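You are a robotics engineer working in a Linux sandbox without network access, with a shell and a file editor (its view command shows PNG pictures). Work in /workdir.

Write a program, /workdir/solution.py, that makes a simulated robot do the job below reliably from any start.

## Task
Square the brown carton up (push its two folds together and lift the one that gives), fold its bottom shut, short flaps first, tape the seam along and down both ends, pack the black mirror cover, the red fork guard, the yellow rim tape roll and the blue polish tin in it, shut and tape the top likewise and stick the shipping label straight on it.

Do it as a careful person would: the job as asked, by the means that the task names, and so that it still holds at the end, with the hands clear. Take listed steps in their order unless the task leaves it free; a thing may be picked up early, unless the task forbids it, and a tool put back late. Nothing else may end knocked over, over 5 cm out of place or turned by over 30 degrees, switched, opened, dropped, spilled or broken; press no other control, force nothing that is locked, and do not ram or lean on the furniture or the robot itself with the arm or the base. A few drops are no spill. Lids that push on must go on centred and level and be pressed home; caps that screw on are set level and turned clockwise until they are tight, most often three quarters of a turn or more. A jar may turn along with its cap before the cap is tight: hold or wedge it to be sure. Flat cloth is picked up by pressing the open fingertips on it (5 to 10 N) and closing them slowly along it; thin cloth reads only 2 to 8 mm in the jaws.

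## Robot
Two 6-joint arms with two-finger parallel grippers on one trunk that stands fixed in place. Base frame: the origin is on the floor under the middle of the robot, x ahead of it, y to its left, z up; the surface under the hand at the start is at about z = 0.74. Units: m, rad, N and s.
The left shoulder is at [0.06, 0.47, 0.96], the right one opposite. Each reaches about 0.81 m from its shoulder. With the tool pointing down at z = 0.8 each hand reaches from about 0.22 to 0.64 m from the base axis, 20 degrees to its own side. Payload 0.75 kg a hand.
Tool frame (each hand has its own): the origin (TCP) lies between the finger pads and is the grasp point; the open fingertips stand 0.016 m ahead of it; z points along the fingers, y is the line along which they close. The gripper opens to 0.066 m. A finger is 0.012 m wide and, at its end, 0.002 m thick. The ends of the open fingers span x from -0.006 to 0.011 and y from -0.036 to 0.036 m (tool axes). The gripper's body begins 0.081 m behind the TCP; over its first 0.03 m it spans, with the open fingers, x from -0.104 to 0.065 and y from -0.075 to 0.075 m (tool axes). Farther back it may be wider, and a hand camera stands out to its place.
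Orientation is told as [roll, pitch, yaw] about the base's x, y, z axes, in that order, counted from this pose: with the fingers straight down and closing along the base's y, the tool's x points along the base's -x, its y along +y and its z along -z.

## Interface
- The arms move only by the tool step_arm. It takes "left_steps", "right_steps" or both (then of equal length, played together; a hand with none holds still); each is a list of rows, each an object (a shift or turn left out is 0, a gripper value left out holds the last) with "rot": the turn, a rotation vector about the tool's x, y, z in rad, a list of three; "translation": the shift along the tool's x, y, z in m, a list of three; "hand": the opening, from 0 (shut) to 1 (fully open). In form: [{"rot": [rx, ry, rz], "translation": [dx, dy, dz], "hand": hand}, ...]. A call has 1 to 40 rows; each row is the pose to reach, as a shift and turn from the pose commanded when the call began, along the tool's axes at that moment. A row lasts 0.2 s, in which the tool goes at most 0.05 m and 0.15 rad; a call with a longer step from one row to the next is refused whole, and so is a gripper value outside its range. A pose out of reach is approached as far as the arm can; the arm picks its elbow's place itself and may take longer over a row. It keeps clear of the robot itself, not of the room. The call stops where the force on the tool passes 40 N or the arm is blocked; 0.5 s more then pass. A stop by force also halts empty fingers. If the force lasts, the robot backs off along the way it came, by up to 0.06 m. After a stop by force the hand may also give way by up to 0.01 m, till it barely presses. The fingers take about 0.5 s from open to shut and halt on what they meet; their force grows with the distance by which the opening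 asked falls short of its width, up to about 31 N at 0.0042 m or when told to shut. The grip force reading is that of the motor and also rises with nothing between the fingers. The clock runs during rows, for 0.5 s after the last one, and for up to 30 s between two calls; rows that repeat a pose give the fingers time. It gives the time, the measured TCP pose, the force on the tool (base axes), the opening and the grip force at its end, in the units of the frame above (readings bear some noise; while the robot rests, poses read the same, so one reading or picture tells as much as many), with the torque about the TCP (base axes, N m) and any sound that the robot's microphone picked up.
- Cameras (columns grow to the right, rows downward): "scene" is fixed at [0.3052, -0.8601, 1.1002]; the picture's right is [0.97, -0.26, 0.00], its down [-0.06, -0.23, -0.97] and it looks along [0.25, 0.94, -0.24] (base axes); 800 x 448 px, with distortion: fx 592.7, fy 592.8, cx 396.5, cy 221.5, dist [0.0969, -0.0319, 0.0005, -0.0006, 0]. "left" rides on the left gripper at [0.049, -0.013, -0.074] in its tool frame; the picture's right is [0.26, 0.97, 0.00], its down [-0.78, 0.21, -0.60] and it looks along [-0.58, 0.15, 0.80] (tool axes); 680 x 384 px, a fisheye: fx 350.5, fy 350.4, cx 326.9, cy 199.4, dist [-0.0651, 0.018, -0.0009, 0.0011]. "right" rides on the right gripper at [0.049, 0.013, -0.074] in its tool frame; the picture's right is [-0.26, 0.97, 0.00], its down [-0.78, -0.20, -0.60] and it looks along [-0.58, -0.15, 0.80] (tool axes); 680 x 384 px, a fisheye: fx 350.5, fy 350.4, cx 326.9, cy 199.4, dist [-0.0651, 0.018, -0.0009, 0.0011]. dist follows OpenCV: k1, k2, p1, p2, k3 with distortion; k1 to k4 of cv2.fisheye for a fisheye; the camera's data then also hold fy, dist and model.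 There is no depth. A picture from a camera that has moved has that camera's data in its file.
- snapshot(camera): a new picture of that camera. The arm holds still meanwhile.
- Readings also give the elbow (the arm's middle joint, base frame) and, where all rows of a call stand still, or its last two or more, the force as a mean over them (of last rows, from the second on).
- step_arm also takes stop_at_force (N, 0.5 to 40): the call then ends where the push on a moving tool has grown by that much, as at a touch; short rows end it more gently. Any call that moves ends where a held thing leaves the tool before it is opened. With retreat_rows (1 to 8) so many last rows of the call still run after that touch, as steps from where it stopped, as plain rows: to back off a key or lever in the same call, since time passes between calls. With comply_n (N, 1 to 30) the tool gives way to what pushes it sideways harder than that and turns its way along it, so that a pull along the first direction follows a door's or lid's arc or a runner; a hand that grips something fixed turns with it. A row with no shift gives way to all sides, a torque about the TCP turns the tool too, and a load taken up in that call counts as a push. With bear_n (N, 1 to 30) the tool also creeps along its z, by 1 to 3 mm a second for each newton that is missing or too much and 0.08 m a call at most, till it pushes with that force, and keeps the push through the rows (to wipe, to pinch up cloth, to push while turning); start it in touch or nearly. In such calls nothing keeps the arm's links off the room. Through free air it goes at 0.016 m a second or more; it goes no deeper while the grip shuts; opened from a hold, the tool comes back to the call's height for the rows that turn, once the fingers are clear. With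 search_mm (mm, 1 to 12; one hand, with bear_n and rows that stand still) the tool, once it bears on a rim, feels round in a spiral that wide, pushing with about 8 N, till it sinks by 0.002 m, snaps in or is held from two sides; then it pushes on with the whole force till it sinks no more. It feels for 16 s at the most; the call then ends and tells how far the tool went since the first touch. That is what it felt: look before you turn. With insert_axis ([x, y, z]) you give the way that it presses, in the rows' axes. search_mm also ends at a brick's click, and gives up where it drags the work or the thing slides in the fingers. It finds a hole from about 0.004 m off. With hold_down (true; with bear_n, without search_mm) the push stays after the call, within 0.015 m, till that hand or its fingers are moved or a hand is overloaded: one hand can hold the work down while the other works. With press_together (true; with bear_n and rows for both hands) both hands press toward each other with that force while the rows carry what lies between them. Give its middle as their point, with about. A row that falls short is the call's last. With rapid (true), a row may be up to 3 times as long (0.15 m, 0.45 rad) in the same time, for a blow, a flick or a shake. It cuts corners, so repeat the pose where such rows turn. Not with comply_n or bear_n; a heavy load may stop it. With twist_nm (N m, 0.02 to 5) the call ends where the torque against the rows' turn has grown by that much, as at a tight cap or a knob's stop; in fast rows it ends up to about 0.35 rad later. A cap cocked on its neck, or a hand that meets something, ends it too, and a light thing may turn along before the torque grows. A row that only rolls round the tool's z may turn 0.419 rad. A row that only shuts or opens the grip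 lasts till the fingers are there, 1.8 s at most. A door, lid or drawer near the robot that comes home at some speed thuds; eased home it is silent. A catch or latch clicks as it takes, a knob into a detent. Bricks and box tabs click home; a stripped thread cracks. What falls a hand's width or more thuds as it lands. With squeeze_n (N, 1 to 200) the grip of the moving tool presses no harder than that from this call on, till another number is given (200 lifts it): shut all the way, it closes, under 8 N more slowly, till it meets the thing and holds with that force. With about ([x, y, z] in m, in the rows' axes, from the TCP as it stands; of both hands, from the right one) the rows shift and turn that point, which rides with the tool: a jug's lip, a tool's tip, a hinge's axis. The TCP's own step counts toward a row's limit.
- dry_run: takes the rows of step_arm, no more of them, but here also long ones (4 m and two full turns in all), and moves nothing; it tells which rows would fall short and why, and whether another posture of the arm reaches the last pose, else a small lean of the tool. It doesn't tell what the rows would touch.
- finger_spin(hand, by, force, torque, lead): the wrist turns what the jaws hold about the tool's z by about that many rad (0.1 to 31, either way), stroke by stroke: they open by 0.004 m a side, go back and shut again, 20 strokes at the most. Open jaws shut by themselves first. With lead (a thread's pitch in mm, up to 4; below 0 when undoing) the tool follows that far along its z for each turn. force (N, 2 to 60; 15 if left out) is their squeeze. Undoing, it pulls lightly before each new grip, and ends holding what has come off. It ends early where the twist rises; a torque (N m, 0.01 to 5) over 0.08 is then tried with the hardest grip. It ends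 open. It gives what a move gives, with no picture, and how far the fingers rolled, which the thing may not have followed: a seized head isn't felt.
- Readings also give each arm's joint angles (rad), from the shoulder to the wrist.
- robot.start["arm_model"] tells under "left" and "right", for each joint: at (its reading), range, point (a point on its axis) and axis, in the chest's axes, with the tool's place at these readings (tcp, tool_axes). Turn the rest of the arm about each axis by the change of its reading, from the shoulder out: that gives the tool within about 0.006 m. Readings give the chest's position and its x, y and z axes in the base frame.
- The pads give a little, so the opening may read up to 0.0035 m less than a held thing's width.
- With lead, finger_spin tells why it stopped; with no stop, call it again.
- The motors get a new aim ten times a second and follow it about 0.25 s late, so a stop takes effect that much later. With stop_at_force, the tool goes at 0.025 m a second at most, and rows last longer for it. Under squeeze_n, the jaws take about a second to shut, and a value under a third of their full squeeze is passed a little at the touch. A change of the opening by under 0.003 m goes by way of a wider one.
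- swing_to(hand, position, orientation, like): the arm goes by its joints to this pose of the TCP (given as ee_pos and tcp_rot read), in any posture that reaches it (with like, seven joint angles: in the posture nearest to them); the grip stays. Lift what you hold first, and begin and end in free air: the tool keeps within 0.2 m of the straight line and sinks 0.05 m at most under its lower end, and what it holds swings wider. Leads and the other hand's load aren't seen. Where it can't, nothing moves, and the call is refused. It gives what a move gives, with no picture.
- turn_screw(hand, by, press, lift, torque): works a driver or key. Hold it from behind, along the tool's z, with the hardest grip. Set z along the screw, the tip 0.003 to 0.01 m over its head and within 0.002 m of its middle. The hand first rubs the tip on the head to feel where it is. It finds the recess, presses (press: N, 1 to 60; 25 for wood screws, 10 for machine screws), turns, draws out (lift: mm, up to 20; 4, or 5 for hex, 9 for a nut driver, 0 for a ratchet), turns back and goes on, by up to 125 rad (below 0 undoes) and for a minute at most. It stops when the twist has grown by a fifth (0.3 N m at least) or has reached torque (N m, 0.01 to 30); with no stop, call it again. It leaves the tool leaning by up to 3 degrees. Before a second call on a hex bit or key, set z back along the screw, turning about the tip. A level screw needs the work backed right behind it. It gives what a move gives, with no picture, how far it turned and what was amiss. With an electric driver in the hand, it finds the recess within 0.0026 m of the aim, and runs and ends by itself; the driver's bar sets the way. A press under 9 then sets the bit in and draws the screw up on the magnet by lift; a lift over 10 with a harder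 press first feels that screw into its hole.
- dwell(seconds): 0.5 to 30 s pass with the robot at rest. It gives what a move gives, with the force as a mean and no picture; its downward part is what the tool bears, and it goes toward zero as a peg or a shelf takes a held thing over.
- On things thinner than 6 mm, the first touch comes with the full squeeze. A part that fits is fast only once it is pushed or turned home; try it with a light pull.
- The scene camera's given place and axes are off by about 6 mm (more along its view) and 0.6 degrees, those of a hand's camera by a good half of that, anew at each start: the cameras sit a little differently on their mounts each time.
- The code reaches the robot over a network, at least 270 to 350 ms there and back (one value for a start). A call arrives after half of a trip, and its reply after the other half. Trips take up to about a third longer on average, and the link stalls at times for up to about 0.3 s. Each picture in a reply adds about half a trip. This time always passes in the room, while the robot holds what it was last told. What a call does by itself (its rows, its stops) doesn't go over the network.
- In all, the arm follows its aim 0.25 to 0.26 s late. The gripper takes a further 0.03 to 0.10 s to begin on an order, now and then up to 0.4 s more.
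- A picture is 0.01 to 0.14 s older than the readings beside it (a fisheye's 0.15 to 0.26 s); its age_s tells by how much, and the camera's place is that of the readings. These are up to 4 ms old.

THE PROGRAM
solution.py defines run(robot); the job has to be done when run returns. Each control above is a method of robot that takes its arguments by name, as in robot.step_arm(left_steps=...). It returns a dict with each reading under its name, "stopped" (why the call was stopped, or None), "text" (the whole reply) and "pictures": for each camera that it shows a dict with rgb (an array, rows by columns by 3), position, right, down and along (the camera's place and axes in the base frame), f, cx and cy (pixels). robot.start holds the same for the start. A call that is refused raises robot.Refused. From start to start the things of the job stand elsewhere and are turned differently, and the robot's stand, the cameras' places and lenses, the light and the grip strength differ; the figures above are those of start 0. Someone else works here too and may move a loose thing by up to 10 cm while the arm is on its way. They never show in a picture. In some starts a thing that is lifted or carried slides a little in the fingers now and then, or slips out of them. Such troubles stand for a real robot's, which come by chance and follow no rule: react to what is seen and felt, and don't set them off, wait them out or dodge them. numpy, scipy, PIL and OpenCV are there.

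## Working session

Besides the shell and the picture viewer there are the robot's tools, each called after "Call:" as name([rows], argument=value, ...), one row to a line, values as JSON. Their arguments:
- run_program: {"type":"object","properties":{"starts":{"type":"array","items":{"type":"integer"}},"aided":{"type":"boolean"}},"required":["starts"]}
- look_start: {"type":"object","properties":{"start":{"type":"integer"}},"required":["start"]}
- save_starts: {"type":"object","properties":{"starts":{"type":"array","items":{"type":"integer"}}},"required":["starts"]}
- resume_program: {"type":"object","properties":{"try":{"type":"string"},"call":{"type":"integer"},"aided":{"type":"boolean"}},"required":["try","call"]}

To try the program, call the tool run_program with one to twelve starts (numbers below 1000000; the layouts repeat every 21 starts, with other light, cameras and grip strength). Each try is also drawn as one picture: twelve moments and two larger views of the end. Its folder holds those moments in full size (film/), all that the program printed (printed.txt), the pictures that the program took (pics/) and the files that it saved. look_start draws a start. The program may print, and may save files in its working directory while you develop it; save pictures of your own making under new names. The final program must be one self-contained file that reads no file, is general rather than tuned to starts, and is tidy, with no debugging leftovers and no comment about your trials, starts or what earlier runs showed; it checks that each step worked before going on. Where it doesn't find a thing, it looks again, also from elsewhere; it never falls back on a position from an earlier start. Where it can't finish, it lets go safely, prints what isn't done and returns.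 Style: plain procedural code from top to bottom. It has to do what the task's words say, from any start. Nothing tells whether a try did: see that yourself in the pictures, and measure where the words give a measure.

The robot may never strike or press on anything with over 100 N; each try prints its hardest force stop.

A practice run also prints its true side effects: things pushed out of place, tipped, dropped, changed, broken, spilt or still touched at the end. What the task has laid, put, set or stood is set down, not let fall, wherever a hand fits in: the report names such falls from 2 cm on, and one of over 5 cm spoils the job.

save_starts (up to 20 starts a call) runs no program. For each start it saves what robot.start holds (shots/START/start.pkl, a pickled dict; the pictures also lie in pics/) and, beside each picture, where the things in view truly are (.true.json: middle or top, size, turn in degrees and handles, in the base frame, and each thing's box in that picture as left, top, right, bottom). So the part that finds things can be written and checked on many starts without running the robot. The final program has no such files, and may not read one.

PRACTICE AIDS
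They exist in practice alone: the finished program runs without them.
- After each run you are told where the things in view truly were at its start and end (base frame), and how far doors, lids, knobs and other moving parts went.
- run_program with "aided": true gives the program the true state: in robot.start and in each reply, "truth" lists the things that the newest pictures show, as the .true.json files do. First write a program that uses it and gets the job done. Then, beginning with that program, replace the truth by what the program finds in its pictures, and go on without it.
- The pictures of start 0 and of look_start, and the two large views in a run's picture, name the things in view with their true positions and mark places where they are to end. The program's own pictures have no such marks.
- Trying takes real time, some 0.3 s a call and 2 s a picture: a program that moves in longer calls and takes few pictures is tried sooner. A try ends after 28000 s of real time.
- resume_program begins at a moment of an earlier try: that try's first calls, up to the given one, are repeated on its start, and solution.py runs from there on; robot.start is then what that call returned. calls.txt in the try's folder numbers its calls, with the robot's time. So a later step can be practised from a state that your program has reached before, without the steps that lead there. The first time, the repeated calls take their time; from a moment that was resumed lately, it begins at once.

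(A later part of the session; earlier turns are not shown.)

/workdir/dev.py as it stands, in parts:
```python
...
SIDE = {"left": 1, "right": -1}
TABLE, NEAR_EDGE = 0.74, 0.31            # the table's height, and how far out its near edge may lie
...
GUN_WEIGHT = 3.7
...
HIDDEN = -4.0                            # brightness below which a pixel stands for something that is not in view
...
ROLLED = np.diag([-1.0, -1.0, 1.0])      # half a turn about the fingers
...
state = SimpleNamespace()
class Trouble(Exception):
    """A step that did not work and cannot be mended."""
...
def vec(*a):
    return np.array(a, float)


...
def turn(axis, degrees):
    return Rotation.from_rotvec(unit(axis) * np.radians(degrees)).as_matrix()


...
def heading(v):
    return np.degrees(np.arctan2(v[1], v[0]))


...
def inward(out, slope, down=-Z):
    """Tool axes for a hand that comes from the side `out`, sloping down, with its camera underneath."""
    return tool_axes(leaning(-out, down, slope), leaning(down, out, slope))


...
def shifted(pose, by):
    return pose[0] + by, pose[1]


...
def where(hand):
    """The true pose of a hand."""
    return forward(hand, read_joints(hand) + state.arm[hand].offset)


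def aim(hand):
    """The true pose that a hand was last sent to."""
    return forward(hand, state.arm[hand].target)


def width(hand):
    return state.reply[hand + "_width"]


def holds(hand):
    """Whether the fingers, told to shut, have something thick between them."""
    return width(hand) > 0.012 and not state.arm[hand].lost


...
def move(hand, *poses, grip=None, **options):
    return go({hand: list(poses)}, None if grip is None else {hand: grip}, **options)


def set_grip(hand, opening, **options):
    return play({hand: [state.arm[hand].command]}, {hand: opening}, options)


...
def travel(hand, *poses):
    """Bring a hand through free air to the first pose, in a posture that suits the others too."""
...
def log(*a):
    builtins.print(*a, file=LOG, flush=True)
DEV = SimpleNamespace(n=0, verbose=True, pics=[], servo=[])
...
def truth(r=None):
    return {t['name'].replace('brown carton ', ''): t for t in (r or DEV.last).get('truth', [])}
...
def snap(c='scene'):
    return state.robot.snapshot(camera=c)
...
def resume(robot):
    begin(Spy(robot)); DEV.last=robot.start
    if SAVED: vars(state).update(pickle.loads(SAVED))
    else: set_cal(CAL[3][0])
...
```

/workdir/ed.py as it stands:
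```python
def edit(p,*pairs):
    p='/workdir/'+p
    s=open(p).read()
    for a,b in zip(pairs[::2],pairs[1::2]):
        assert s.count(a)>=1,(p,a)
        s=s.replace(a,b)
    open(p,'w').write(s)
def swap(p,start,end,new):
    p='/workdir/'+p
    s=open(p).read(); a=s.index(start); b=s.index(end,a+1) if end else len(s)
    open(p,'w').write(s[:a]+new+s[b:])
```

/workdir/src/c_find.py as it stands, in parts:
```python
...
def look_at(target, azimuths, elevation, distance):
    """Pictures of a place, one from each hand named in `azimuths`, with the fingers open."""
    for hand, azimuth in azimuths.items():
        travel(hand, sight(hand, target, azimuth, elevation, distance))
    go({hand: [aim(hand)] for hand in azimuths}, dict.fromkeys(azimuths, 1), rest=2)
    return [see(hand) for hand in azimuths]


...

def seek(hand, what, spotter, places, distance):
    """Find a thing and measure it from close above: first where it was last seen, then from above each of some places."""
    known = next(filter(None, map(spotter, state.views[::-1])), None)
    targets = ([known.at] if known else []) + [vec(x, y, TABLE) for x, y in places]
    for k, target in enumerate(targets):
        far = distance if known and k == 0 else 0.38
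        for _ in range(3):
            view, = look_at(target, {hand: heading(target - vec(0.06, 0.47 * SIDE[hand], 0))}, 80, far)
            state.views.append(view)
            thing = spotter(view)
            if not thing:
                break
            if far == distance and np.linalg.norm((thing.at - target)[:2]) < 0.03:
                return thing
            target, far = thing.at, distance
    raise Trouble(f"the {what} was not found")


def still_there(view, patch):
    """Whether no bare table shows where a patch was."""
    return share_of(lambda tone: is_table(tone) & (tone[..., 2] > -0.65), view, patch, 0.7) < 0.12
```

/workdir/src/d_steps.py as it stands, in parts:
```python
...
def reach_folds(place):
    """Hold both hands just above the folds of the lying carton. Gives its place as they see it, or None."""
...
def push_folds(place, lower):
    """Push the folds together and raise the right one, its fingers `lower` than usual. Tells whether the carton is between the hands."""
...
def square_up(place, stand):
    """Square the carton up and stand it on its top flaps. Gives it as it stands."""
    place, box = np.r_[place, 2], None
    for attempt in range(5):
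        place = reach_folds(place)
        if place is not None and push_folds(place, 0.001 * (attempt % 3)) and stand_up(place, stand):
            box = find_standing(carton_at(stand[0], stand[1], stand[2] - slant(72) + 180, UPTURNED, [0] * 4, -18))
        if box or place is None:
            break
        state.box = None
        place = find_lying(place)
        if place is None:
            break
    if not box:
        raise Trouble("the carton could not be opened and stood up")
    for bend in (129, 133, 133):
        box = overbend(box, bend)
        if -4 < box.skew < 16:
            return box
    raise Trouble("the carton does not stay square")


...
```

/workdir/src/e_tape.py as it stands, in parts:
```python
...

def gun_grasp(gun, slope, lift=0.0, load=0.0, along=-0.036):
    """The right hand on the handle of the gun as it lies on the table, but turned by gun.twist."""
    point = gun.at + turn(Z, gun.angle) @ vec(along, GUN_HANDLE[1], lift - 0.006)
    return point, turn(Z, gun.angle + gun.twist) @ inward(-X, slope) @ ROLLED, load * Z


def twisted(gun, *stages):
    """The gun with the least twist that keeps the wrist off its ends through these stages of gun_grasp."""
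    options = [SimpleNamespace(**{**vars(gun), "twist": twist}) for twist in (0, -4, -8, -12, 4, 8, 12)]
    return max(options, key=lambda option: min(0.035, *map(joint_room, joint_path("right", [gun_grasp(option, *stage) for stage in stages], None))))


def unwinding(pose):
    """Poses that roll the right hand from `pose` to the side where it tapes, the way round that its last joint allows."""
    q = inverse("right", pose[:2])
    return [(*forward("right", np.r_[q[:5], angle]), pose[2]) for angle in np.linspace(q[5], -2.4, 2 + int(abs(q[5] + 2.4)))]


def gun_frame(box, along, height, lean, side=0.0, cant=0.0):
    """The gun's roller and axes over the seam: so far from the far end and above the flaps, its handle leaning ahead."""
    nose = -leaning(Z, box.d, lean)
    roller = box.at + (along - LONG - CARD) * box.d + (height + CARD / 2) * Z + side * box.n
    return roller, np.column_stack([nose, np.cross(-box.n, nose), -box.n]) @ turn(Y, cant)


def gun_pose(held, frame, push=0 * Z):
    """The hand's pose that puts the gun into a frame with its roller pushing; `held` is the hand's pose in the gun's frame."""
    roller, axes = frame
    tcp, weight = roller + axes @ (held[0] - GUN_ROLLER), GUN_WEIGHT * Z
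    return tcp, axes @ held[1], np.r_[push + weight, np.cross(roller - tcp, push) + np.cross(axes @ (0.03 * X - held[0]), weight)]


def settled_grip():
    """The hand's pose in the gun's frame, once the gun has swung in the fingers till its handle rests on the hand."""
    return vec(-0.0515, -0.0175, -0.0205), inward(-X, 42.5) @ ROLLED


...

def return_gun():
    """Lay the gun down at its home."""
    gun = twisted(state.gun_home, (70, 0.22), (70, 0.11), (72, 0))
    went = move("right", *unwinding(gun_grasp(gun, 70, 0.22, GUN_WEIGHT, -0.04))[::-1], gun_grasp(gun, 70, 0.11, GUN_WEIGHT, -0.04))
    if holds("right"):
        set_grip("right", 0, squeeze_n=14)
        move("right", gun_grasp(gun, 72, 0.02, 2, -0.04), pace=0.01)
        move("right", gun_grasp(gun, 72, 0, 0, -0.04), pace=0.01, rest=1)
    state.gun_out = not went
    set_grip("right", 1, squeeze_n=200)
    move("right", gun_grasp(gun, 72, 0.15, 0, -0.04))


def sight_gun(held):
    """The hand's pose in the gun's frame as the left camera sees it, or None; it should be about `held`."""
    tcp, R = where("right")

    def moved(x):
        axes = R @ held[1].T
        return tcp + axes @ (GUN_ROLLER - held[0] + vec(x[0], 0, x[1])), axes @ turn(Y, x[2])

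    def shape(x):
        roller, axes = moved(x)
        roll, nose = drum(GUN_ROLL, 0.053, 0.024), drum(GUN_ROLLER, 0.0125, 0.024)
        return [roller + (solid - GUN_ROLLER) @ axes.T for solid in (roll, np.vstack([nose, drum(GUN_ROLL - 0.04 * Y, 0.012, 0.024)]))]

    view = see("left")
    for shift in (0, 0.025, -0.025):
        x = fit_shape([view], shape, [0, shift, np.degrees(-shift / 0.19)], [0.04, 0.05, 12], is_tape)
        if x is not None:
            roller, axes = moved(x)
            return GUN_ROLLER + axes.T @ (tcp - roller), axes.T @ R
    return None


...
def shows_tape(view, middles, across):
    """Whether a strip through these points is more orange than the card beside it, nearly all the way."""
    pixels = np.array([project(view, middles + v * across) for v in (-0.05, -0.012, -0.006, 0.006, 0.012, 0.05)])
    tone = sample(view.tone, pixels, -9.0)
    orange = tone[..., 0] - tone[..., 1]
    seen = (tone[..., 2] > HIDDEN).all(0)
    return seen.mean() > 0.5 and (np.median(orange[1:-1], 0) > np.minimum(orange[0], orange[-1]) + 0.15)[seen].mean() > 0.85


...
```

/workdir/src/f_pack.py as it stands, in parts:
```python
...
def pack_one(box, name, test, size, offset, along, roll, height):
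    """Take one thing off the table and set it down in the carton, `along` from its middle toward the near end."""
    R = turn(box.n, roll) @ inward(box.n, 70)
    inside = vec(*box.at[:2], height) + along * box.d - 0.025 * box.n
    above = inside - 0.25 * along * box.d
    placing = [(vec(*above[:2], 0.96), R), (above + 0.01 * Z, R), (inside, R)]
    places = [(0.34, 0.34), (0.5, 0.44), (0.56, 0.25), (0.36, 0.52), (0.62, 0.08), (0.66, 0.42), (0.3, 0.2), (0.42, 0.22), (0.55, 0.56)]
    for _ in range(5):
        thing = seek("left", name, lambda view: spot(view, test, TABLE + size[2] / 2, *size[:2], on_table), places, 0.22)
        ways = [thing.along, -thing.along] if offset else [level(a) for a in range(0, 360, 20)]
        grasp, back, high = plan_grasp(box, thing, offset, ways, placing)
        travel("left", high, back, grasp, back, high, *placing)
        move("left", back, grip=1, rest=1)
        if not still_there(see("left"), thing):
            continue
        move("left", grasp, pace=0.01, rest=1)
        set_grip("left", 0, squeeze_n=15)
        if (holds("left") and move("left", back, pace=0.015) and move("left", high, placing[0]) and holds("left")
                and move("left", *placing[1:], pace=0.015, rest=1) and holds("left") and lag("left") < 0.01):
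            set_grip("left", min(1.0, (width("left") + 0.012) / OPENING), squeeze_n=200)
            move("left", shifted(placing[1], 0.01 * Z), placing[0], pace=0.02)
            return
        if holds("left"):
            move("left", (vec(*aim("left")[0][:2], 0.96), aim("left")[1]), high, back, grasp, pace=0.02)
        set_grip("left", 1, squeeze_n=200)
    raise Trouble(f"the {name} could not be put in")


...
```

View /workdir/tmp/m.png

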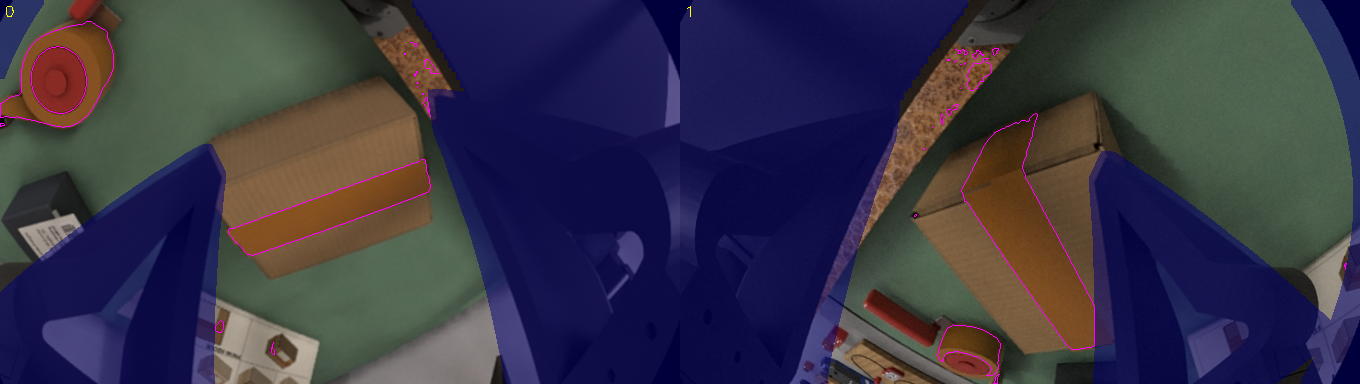

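```bash
cd /workdir && python3 - <<'P'
from ed import *
swap('src/c_find.py','def seek(','def still_there','''def seek(hand, what, spotter, places, distance):
    """Find a thing and measure it from close above: first where it was last seen, then from above each of some places."""
    def from_above(target, far):
        state.views += look_at(target, {hand: heading(target - vec(0.06, 0.47 * SIDE[hand], 0))}, 80, far)
        return spotter(state.views[-1])

    for place in [None] + places:
        known = from_above(vec(*place, TABLE), 0.38) if place else next(filter(None, map(spotter, state.views[::-1])), None)
        far = distance
        for _ in range(4 if known else 0):
            thing = from_above(known.at, far)
            if thing and np.linalg.norm((thing.at - known.at)[:2]) < 0.03:
                return thing
            known, far = (thing, distance) if thing else (known, min(far + 0.07, 0.42))
    raise Trouble(f"the {what} was not found")


''')
edit('src/f_pack.py','places, 0.22)','places, 0.185 + 0.65 * size[0])')
edit('src/e_tape.py','''    orange = tone[..., 0] - tone[..., 1]
    seen = (tone[..., 2] > HIDDEN).all(0)
    return seen.mean() > 0.5 and (np.median(orange[1:-1], 0) > np.minimum(orange[0], orange[-1]) + 0.15)[seen].mean() > 0.85
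''','''    orange = np.where(tone[..., 2] > HIDDEN, tone[..., 0] - tone[..., 1], np.inf)
    strip, card = np.median(orange[1:-1], 0), np.minimum(orange[0], orange[-1])
    seen = np.isfinite(strip + card)
    return seen.mean() > 0.5 and (strip > card + 0.15)[seen].mean() > 0.85
''')
edit('src/d_steps.py','''    for attempt in range(5):
        place = reach_folds(place)
        if place is not None and push_folds(place, 0.001 * (attempt % 3))''','''    for lower in (0.0005, 0.002, 0.003, 0.002, 0.0005):
        place = reach_folds(place)
        if place is not None and push_folds(place, lower)''')
edit('src/e_tape.py','''def gun_grasp(gun, slope, lift=0.0, load=0.0, along=-0.036):
    """The right hand on the handle of the gun as it lies on the table, but turned by gun.twist."""''','''def gun_grasp(gun, slope, lift=0.0, load=0.0, along=-0.036, roll=0.0):
    """The right hand on the handle of the gun as it lies on the table, but turned by gun.twist and rolled about the handle."""''',
'turn(Z, gun.angle + gun.twist) @ inward(-X, slope) @ ROLLED','turn(Z, gun.angle + gun.twist) @ turn(X, roll) @ inward(-X, slope) @ ROLLED')
swap('src/e_tape.py','def return_gun','def sight_gun','''def return_gun(tip_over=False):
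    """Lay the gun down at its home; one that has fallen the wrong way up is tipped over by a quarter turn."""
    gun = twisted(state.gun_home, (70, 0.22), (70, 0.11), (72, 0))
    went = move("right", *unwinding(gun_grasp(gun, 70, 0.22, GUN_WEIGHT, -0.04))[::-1], gun_grasp(gun, 70, 0.11, GUN_WEIGHT, -0.04))
    if holds("right"):
        set_grip("right", 0, squeeze_n=14)
        move("right", gun_grasp(gun, 72, 0.04, 2, -0.04), pace=0.01)
        stages = [(0.05, 2, -0.04, 35), (0.036, 2, -0.04, 70)] if tip_over else [(0, 0, -0.04)]
        move("right", *[gun_grasp(gun, 72, *stage) for stage in stages], pace=0.01, rest=1)
    state.gun_out = tip_over or not went
    set_grip("right", 1, squeeze_n=200)
    back = shifted(aim("right"), -0.06 * aim("right")[1][:, 2])
    move("right", back, gun_grasp(gun, 72, 0.17, 0, -0.04))


''')
P
grep -n "take_gun\|seek" runs/064_start1/log.txt | head -4 | cut -c1-100
cat > exp.py <<'P'
def run(robot):
    resume(robot); state.views=[]; box=state.box
    def true_gun():
        for k in range(2):
            t=truth().get('red tape gun')
            at=np.array(t['centre']) if t else state.gun_home.at
            v,=look_at(at,{'right':heading(at-vec(0.06,-0.47,0))},80,0.3+0.08*(1-k))
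        t=truth()['red tape gun']; log('#%d'%(BASE+DEV.n),{k:t[k] for k in t if k!='box'})
        h=np.array(t['handles'][0]); a=t['yaw']
        return SimpleNamespace(at=vec(*h[:2],0.769)-turn(Z,a)@vec(-0.094,-0.018,0),angle=a)
    for k in range(5):
        gun=true_gun(); state.gun_home=state.gun_home or gun
        if k==4: break
        gun = twisted(gun, (80, 0.09), (80,), (80, 0.2))
        raising = unwinding(gun_grasp(gun, 80, 0.2, GUN_WEIGHT))
        later = [gun_pose(settled_grip(), gun_frame(box, *stage)) for stage in ((-0.04, 0.09, 0, -0.08), (0, -0.05, 0), (0.24, -0.01, 58))]
        travel("right", gun_grasp(gun, 80, 0.09), gun_grasp(gun, 80), *raising, *later)
        move("right", gun_grasp(gun, 80, 0.07), grip=1, rest=1)
        move("right", gun_grasp(gun, 80, 0.008*(k>0)), pace=0.012)
        set_grip("right", 0, squeeze_n=12); log('width',width('right'))
        move("right", gun_grasp(gun, 80, 0.04, 2), gun_grasp(gun, 80, 0.15, GUN_WEIGHT), pace=0.012, rest=2)
        set_grip("right", 0, squeeze_n=200)
        move("right", *raising); snap('scene')
        return_gun(True)
P
cp exp.py exp_right.py; ./mk 064_start1 138
```

```text
49:  > #138 t0 take_gun
50:    < #141 seek = gun([ 0.434 -0.35 ] a12.7) | cover [0.333 0.345 0.755] y83.0 t0, tin [0.594 0.3
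54:  < #149 take_gun = None 
106:    < #231 seek = patch([0.329 0.351] h84.4 88x45) | cover [0.333 0.345 0.755] y83.0 t0, tin [0.
```

```bash
cd /workdir; ls; cat mk; echo ---; cat exp.py; echo ---; wc -l src/*.py
```

```text
__pycache__
cals.py
col.py
dev.py
ed.py
ex_lib.py
exp.py
exp_flip.py
exp_pack.py
exp_put.py
exp_right.py
exp_splay.py
exp_sq.py
exp_tape1.py
exp_tape2.py
exp_topflaps.py
fl
lay.py
lg
mk
mm.py
mont.py
old
pics
runs
scan.py
shots
sm
solution.py
src
start0
tmp
trace.py
tv.py
#!/bin/bash
# ./mk [run call]
cd /workdir; cat src/[a-y]*.py src/z_dev.py > dev.py; cat dev.py trace.py exp.py > solution.py
if [ -n "$1" ]; then python3 - $1 $2 >> solution.py <<'PY'
import sys,glob
f=glob.glob('runs/%s*/state_%s.pkl'%tuple(sys.argv[1:3]))
print('BASE=%s'%sys.argv[2])
if f: print('SAVED=%r'%open(f[0],'rb').read())
else: print('no saved state',file=sys.stderr)
PY
fi
python3 -m py_compile solution.py
---
def run(robot):
    resume(robot); state.views=[]; box=state.box
    def true_gun():
        for k in range(2):
            t=truth().get('red tape gun')
            at=np.array(t['centre']) if t else state.gun_home.at
            v,=look_at(at,{'right':heading(at-vec(0.06,-0.47,0))},80,0.3+0.08*(1-k))
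        t=truth()['red tape gun']; log('#%d'%(BASE+DEV.n),{k:t[k] for k in t if k!='box'})
        h=np.array(t['handles'][0]); a=t['yaw']
        return SimpleNamespace(at=vec(*h[:2],0.769)-turn(Z,a)@vec(-0.094,-0.018,0),angle=a)
    for k in range(5):
        gun=true_gun(); state.gun_home=state.gun_home or gun
        if k==4: break
        gun = twisted(gun, (80, 0.09), (80,), (80, 0.2))
        raising = unwinding(gun_grasp(gun, 80, 0.2, GUN_WEIGHT))
        later = [gun_pose(settled_grip(), gun_frame(box, *stage)) for stage in ((-0.04, 0.09, 0, -0.08), (0, -0.05, 0), (0.24, -0.01, 58))]
        travel("right", gun_grasp(gun, 80, 0.09), gun_grasp(gun, 80), *raising, *later)
        move("right", gun_grasp(gun, 80, 0.07), grip=1, rest=1)
        move("right", gun_grasp(gun, 80, 0.008*(k>0)), pace=0.012)
        set_grip("right", 0, squeeze_n=12); log('width',width('right'))
        move("right", gun_grasp(gun, 80, 0.04, 2), gun_grasp(gun, 80, 0.15, GUN_WEIGHT), pace=0.012, rest=2)
        set_grip("right", 0, squeeze_n=200)
        move("right", *raising); snap('scene')
        return_gun(True)
---
  372 src/a_base.py
  290 src/b_vision.py
  308 src/c_find.py
  290 src/d_steps.py
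  187 src/e_tape.py
  142 src/f_pack.py
   50 src/g_run.py
   83 src/z_dev.py
 1722 total
```

```bash
cd /workdir; cat src/a_base.py
```

```text
from itertools import combinations, product
from types import SimpleNamespace

import cv2
import numpy as np
from scipy.optimize import least_squares
from scipy.spatial.transform import Rotation

X, Y, Z = np.eye(3)
SIDE = {"left": 1, "right": -1}
TABLE, NEAR_EDGE = 0.74, 0.31            # the table's height, and how far out its near edge may lie
STAND_FRONT, STAND_TOP = 0.177, 0.833    # the plate that carries the arms and overhangs the table
LONG, SHORT = 0.105, 0.075               # half the carton's inner length and width
CARD, FLAP = 0.0035, 0.075               # the card's thickness and a flap's length
UPRIGHT, UPTURNED = 0.8425, 0.9165       # height of the carton's upper rim, on its bottom and on its open top flaps
GUN_ROLL, GUN_ROLLER, GUN_HANDLE = np.array([[0.0345, 0.0095, 0], [0.1415, -0.049, 0], [-0.089, -0.018, 0]])    # x to its nose, z along its hub
GUN_WEIGHT = 3.7
CANT = 4
HIDDEN = -4.0                            # brightness below which a pixel stands for something that is not in view
CELL = 0.005
MAP_X, MAP_Y = np.arange(0.05, 0.85, CELL), np.arange(-0.55, 0.7, CELL)
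DOWN = np.diag([-1.0, 1.0, -1.0])        # tool axes with the fingers straight down
ROLLED = np.diag([-1.0, -1.0, 1.0])      # half a turn about the fingers
OPENING = 0.066
TIP, CAMERA_EDGE, BACK_EDGE = np.array([[0.0042, 0, 0.016], [0.0094, 0, 0.016], [-0.001, 0, 0.016]])    # the fingers' ends
HAND_BLOCKS = np.array([[[-0.012, -0.05, -0.04], [0.014, 0.05, 0.016]], [[-0.035, -0.075, -0.111], [0.035, 0.075, -0.04]],
                        [[0.035, -0.03, -0.1], [0.065, 0.03, -0.066]], [[-0.113, -0.025, -0.14], [-0.06, 0.025, -0.094]],
                        [[-0.035, -0.035, -0.23], [0.035, 0.035, -0.111]]])       # fingers, rail, camera, bracket, wrist
JOINT_RANGE = np.array([[-3.0, 3.0], [-1.78, 1.19], [0.33, 3.07], [-3.0, 3.0], [-1.8, 2.16], [-3.0, 3.0]])
FRICTION = np.radians([0.25, 0.48, 0.47, 0.12, 0.11, 0.28])     # how far each joint trails its command
STIFFNESS = np.array([66.0, 220.0, 195.0, 45.0, 80.0, 8.0])     # N m per rad
SAG = np.array([0.0, 6.8, 6.0, 2.0, 2.0, 0.0])                  # N at the tool that each joint's servo does not carry

state = SimpleNamespace()


class Trouble(Exception):
    """A step that did not work and cannot be mended."""


# ---------------------------------------------------------------- geometry

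def vec(*a):
    return np.array(a, float)


def unit(v):
    return np.asarray(v, float) / np.linalg.norm(v)


def turn(axis, degrees):
    return Rotation.from_rotvec(unit(axis) * np.radians(degrees)).as_matrix()


def rotvec(R):
    return Rotation.from_matrix(R).as_rotvec()


def from_rotvec(v):
    return Rotation.from_rotvec(v).as_matrix()


def heading(v):
    return np.degrees(np.arctan2(v[1], v[0]))


def level(degrees):
    return leaning(X, Y, degrees)


def leaning(a, b, degrees):
    """The direction a, leant toward b."""
    return a * np.cos(np.radians(degrees)) + b * np.sin(np.radians(degrees))


def wrap(degrees, period=360):
    return (degrees + period / 2) % period - period / 2


def tool_axes(along, x):
    """Tool axes with the fingers along `along` and the camera's side toward `x`."""
    z = unit(along)
    y = unit(np.cross(z, x))
    return np.column_stack([np.cross(y, z), y, z])


def inward(out, slope, down=-Z):
    """Tool axes for a hand that comes from the side `out`, sloping down, with its camera underneath."""
    return tool_axes(leaning(-out, down, slope), leaning(down, out, slope))


def between(a, b, t):
    return a[0] + (b[0] - a[0]) * t, a[1] @ from_rotvec(rotvec(a[1].T @ b[1]) * t)


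def placed(point, R, target):
    """The tool pose with axes R that has `point` (tool frame) at `target`."""
    return target - R @ point, R


def shifted(pose, by):
    return pose[0] + by, pose[1]


# ---------------------------------------------------------------- kinematics

def spin_z(a):
    return np.array([[np.cos(a), -np.sin(a), 0], [np.sin(a), np.cos(a), 0], [0, 0, 1]])


def spin_y(a):
    return np.array([[np.cos(a), 0, np.sin(a)], [0, 1, 0], [-np.sin(a), 0, np.cos(a)]])


def forward(hand, q):
    s = SIDE[hand]
    R = spin_z(-s * q[0]) @ spin_y(q[1])
    p = vec(0.06, 0.47 * s, 0.96) + R @ vec(0.0595, 0, 0.3)
    R = R @ spin_y(q[2])
    p = p + 0.3 * R[:, 2]
    R = R @ spin_z(-s * q[3]) @ spin_y(q[4]) @ spin_z(-s * q[5])
    return p + 0.1997 * R[:, 2], R


def flipped(q):
    """The same pose with the wrist bent the other way."""
    return q * vec(1, 1, 1, 1, -1, 1) + vec(0, 0, 0, np.pi, 0, np.pi)


def inverse(hand, pose, near=None):
    """Joint angles for a pose (the arm stretched where it is too far), wrist posture nearest to `near`."""
    p, R = pose
    s = SIDE[hand]
    w = p - 0.1997 * R[:, 2] - vec(0.06, 0.47 * s, 0.96)
    waist, out = np.arctan2(w[1], w[0]), np.hypot(w[0], w[1])
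    upper, crank = np.hypot(0.0595, 0.3), np.arctan2(0.0595, 0.3)
    bend = np.arccos(np.clip((w @ w - upper ** 2 - 0.09) / (0.6 * upper), -1, 1))
    shoulder = np.arctan2(out, w[2]) - np.arctan2(0.3 * np.sin(bend), upper + 0.3 * np.cos(bend)) - crank
    M = (spin_z(waist) @ spin_y(shoulder + bend + crank)).T @ R
    q = vec(-s * waist, shoulder, bend + crank, -s * np.arctan2(M[1, 2], M[0, 2]),
            np.arccos(np.clip(M[2, 2], -1, 1)), -s * np.arctan2(M[2, 1], -M[2, 0]))
    if near is None:
        return q
    options = [near + wrap(o - near, 2 * np.pi) for o in (q, flipped(q))]
    return min(options, key=lambda o: np.abs(o - near).sum())


def strain(hand, q, push):
    """How far the command must lead each joint to carry the arm and to exert this force and torque."""
    p, R = forward(hand, q)
    moved = [forward(hand, q + 1e-5 * e) for e in np.eye(6)]
    levers = np.array([[*(a - p), *(B @ R.T)[[2, 0, 1], [1, 2, 0]]] for a, B in moved]) / 1e-5
    return (levers @ push + levers[:, 2] * SAG) / STIFFNESS


def firmest(hand, pose):
    """The largest multiple of a pose's force that the soft arm exerts before the robot takes it for blocked."""
    q = inverse(hand, pose[:2])
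    return 0.045 / np.linalg.norm(forward(hand, q + strain(hand, q, wrench(pose[2])) - strain(hand, q, wrench()))[0] - pose[0])


def wrench(push=()):
    """A force, or a force and a torque, as six numbers."""
    return np.r_[push, np.zeros(6)][:6]


def joint_room(q):
    """How far the joints are from their ends; below 0 the pose is out of reach."""
    return min((q - JOINT_RANGE[:, 0]).min(), (JOINT_RANGE[:, 1] - q).min())


# ---------------------------------------------------------------- motion

def read_joints(hand):
    reply = state.reply
    pose = np.array(reply[hand + "_ee_pos"]), Rotation.from_euler("xyz", reply[hand + "_tcp_rot"]).as_matrix() @ DOWN
    return inverse(hand, pose, np.delete(np.array(reply[hand + "_joint angles"]), 2))


def where(hand):
    """The true pose of a hand."""
    return forward(hand, read_joints(hand) + state.arm[hand].offset)


def aim(hand):
    """The true pose that a hand was last sent to."""
    return forward(hand, state.arm[hand].target)


def width(hand):
    return state.reply[hand + "_width"]


def holds(hand):
    """Whether the fingers, told to shut, have something thick between them."""
    return width(hand) > 0.012 and not state.arm[hand].lost


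def lag(hand):
    """How far a hand is from where it was sent."""
    return np.linalg.norm(where(hand)[0] - aim(hand)[0])


def begin(robot):
    state.robot, state.reply, state.white, state.box = robot, robot.start, {}, None
    state.arm = {hand: SimpleNamespace(offset=np.zeros(6), mount=np.zeros(6), lost=False) for hand in SIDE}
    for hand in SIDE:
        take_stock(hand)


def take_stock(hand):
    """Take the place where the arm has come to rest as its aim and its command."""
    arm = state.arm[hand]
    arm.command = forward(hand, read_joints(hand))
    arm.target = read_joints(hand) + arm.offset
    arm.strain, arm.way, arm.push = np.zeros((3, 6))


def lead(hand, pose, push, near=None):
    """The command that brings the soft joints to a true pose, pushing with a force there."""
    arm = state.arm[hand]
    q = inverse(hand, pose, near)
    bend = strain(hand, q, push)
    arm.way = np.clip(arm.way + (q + bend - arm.target - arm.strain) / np.radians(0.12), -1, 1)
    arm.target, arm.strain, arm.push = q, bend, push
    return q + bend - arm.offset + FRICTION * arm.way


def joint_path(hand, poses, near):
    """Joint angles along a list of poses, begun in the posture nearest to `near`."""
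    path = [inverse(hand, poses[0][:2], near)]
    for a, b in zip(poses, poses[1:]):
        parts = 1 + int(np.linalg.norm(rotvec(a[1].T @ b[1])) / 0.2 + np.linalg.norm(b[0] - a[0]) / 0.06)
        for t in np.linspace(0, 1, parts + 1)[1:]:
            path.append(inverse(hand, between(a, b, t), path[-1]))
    return path


def room(hand, poses):
    """The least room that the joints have along a list of poses, and the posture to begin it in."""
    q = inverse(hand, poses[0][:2])
    paths = [joint_path(hand, poses, near) for near in (q, wrap(flipped(q), 2 * np.pi))]
    return max(((min(0.3, *map(joint_room, path)), path[0]) for path in paths), key=lambda found: found[0])


def swing(hand, *poses):
    """Go by the joints through free air to the first pose, in a posture that suits the others. Tells whether the hand got there."""
    q = lead(hand, poses[0][:2], wrench(*poses[0][2:]), room(hand, poses)[1])
    state.arm[hand].command = p, R = forward(hand, q)
    try:
        state.reply = state.robot.swing_to(hand=hand, position=p.tolist(), like=np.insert(q, 2, 0.0).tolist(),
                                           orientation=Rotation.from_matrix(R @ DOWN).as_euler("xyz").tolist())
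        if not state.reply["stopped"]:
            return True
    except state.robot.Refused:
        pass
    take_stock(hand)
    return False


def play(commands, grip, options):
    """Send commanded poses as rows. Returns False where the robot stopped short of them."""
    for first in range(0, len(next(iter(commands.values()))), 40):
        steps = {}
        for hand, poses in commands.items():
            p0, R0 = state.arm[hand].command
            opening = {"hand": grip[hand]} if hand in grip else {}
            steps[hand + "_steps"] = [dict(rot=rotvec(R0.T @ R).tolist(), translation=(R0.T @ (p - p0)).tolist(), **opening)
                                      for p, R in poses[first:first + 40]]
            state.arm[hand].command = poses[first:first + 40][-1]
        state.reply = state.robot.step_arm(**steps, **options)
        for hand in commands:
            state.arm[hand].lost = "left the tool" in state.reply["text"] or state.arm[hand].lost and hand not in grip
        if state.reply["stopped"] or "out of reach" in state.reply["text"]:
            for hand in commands:
                take_stock(hand)
            return False
    return True


def go(ways, grip=None, pace=0.03, rest=0, **options):
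    """Lead the hands side by side through lists of true poses, at `pace` metres a row.

    A pose may have a third member, the force with which the tool is to push there."""
    ways = {hand: [(*aim(hand), state.arm[hand].push)] + [(*pose[:2], wrench(*pose[2:])) for pose in way] for hand, way in ways.items()}
    commands = {hand: [] for hand in ways}
    for k in range(1, len(next(iter(ways.values())))):
        legs = {hand: way[k - 1:k + 1] for hand, way in ways.items()}
        rows = max(max((np.linalg.norm(b[0] - a[0]) + 0.002 * np.linalg.norm((b[2] - a[2])[:3])) / pace,
                       np.linalg.norm(rotvec(a[1].T @ b[1])) / min(0.11, 6 * pace)) for a, b in legs.values())
        for t in np.linspace(0, 1, max(1, int(np.ceil(rows - 1e-6))) + 1)[1:]:
            steps = {hand: (commands[hand][-1] if commands[hand] else state.arm[hand].command,
                            forward(hand, lead(hand, between(a, b, t), a[2] + (b[2] - a[2]) * t, state.arm[hand].target)))
                     for hand, (a, b) in legs.items()}
            parts = 1 + int(max(max(np.linalg.norm(b[0] - a[0]) / 0.048, np.linalg.norm(rotvec(a[1].T @ b[1])) / 0.145)
                                for a, b in steps.values()))
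            for hand, (a, b) in steps.items():
                commands[hand] += [between(a, b, (i + 1) / parts) for i in range(parts)]
    return play({hand: poses + poses[-1:] * rest for hand, poses in commands.items()}, grip or {}, options)


def move(hand, *poses, grip=None, **options):
    return go({hand: list(poses)}, None if grip is None else {hand: grip}, **options)


def set_grip(hand, opening, **options):
    return play({hand: [state.arm[hand].command]}, {hand: opening}, options)


def both(pose, *stages, **options):
    """Lead both hands through pose(side, *stage) for each stage."""
    return go({hand: [pose(s, *stage) for stage in stages] for hand, s in SIDE.items()}, **options)


def hand_points(pose):
    return pose[0] + np.array([corner for low, high in HAND_BLOCKS for corner in product(*zip(low, high))]) @ pose[1].T


def arm_points(hand, q):
    """Points on a hand and along its forearm."""
    p, R = forward(hand, q)
    wrist, forearm = p - 0.1997 * R[:, 2], spin_z(-SIDE[hand] * q[0]) @ spin_y(q[1] + q[2]) @ Z
    return np.vstack([hand_points((p, R)), np.linspace(p, wrist, 6), np.linspace(wrist, wrist - 0.3 * forearm, 8)])


def headroom(pose):
    """How far a hand is above the things on the table, the robot's stand, the leaflet and the carton."""
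    x, y, z = hand_points(pose).T
    top = np.maximum(np.where(x < 0.2, 0.85, 0.82), np.minimum(TABLE + 1.8 * (x - 0.6), 1.02) * (y > -0.13))
    if state.box:
        top = np.maximum(top, state.box.top * (np.hypot(x - state.box.at[0], y - state.box.at[1]) < 0.18))
    return (z - top).min()


def way_out(hand, pose, share):
    """Poses that lead from a pose up into free air and a share of the way to the hand's own side."""
    above = shifted(pose, Z * max(0.0, 0.015 - headroom(pose[:2])))
    return [above, shifted(above, share * (vec(0.3, 0.42 * SIDE[hand], 1.1) - above[0]))]


def plan_travel(hand, poses):
    """Ways to leave the hand's place and to enter the first pose, with a swing between them, best first."""
    other = arm_points(*[(name, arm.target) for name, arm in state.arm.items() if name != hand][0])
    plans = []
    for out, back in ((0, 0), (0.2, 0.2), (0.5, 0), (0, 0.5), (0.5, 0.5), (1, 0.5), (0.5, 1), (1, 1)):
        leave, enter = way_out(hand, aim(hand), out), way_out(hand, poses[0], back)[::-1]
        path = joint_path(hand, [aim(hand)] + leave, state.arm[hand].target)
        spare, q = room(hand, enter + list(poses))
        swung = np.linspace(path[-1], q, 14)
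        above = min(headroom(forward(hand, on_way)) for on_way in swung)
        apart = min(np.linalg.norm(arm_points(hand, on_way)[:, None] - other, axis=2).min() for on_way in swung)
        plans.append((min(above, 0) + min(apart - 0.085, 0) + min(spare, 0.03) / 4 + min(0.03, *map(joint_room, path)) / 4, leave, enter))
    return [plan[1:] for plan in sorted(plans, key=lambda plan: -round(plan[0], 3))]


def travel(hand, *poses):
    """Bring a hand through free air to the first pose, in a posture that suits the others too."""
    for leave, enter in plan_travel(hand, poses):
        if np.linalg.norm(leave[1][0] - aim(hand)[0]) > 0.002:
            move(hand, *leave, pace=0.04)
        if swing(hand, *enter, *poses):
            return np.linalg.norm(enter[0][0] - poses[0][0]) < 0.002 or move(hand, enter[1], poses[0], pace=0.04)
    raise Trouble(f"the {hand} arm finds no way")


def travel_both(pose, *stages):
    for hand, s in SIDE.items():
        travel(hand, *[pose(s, *stage) for stage in stages])


def park(hand):
    travel(hand, (vec(0.3, 0.42 * SIDE[hand], 1.04), DOWN))
```

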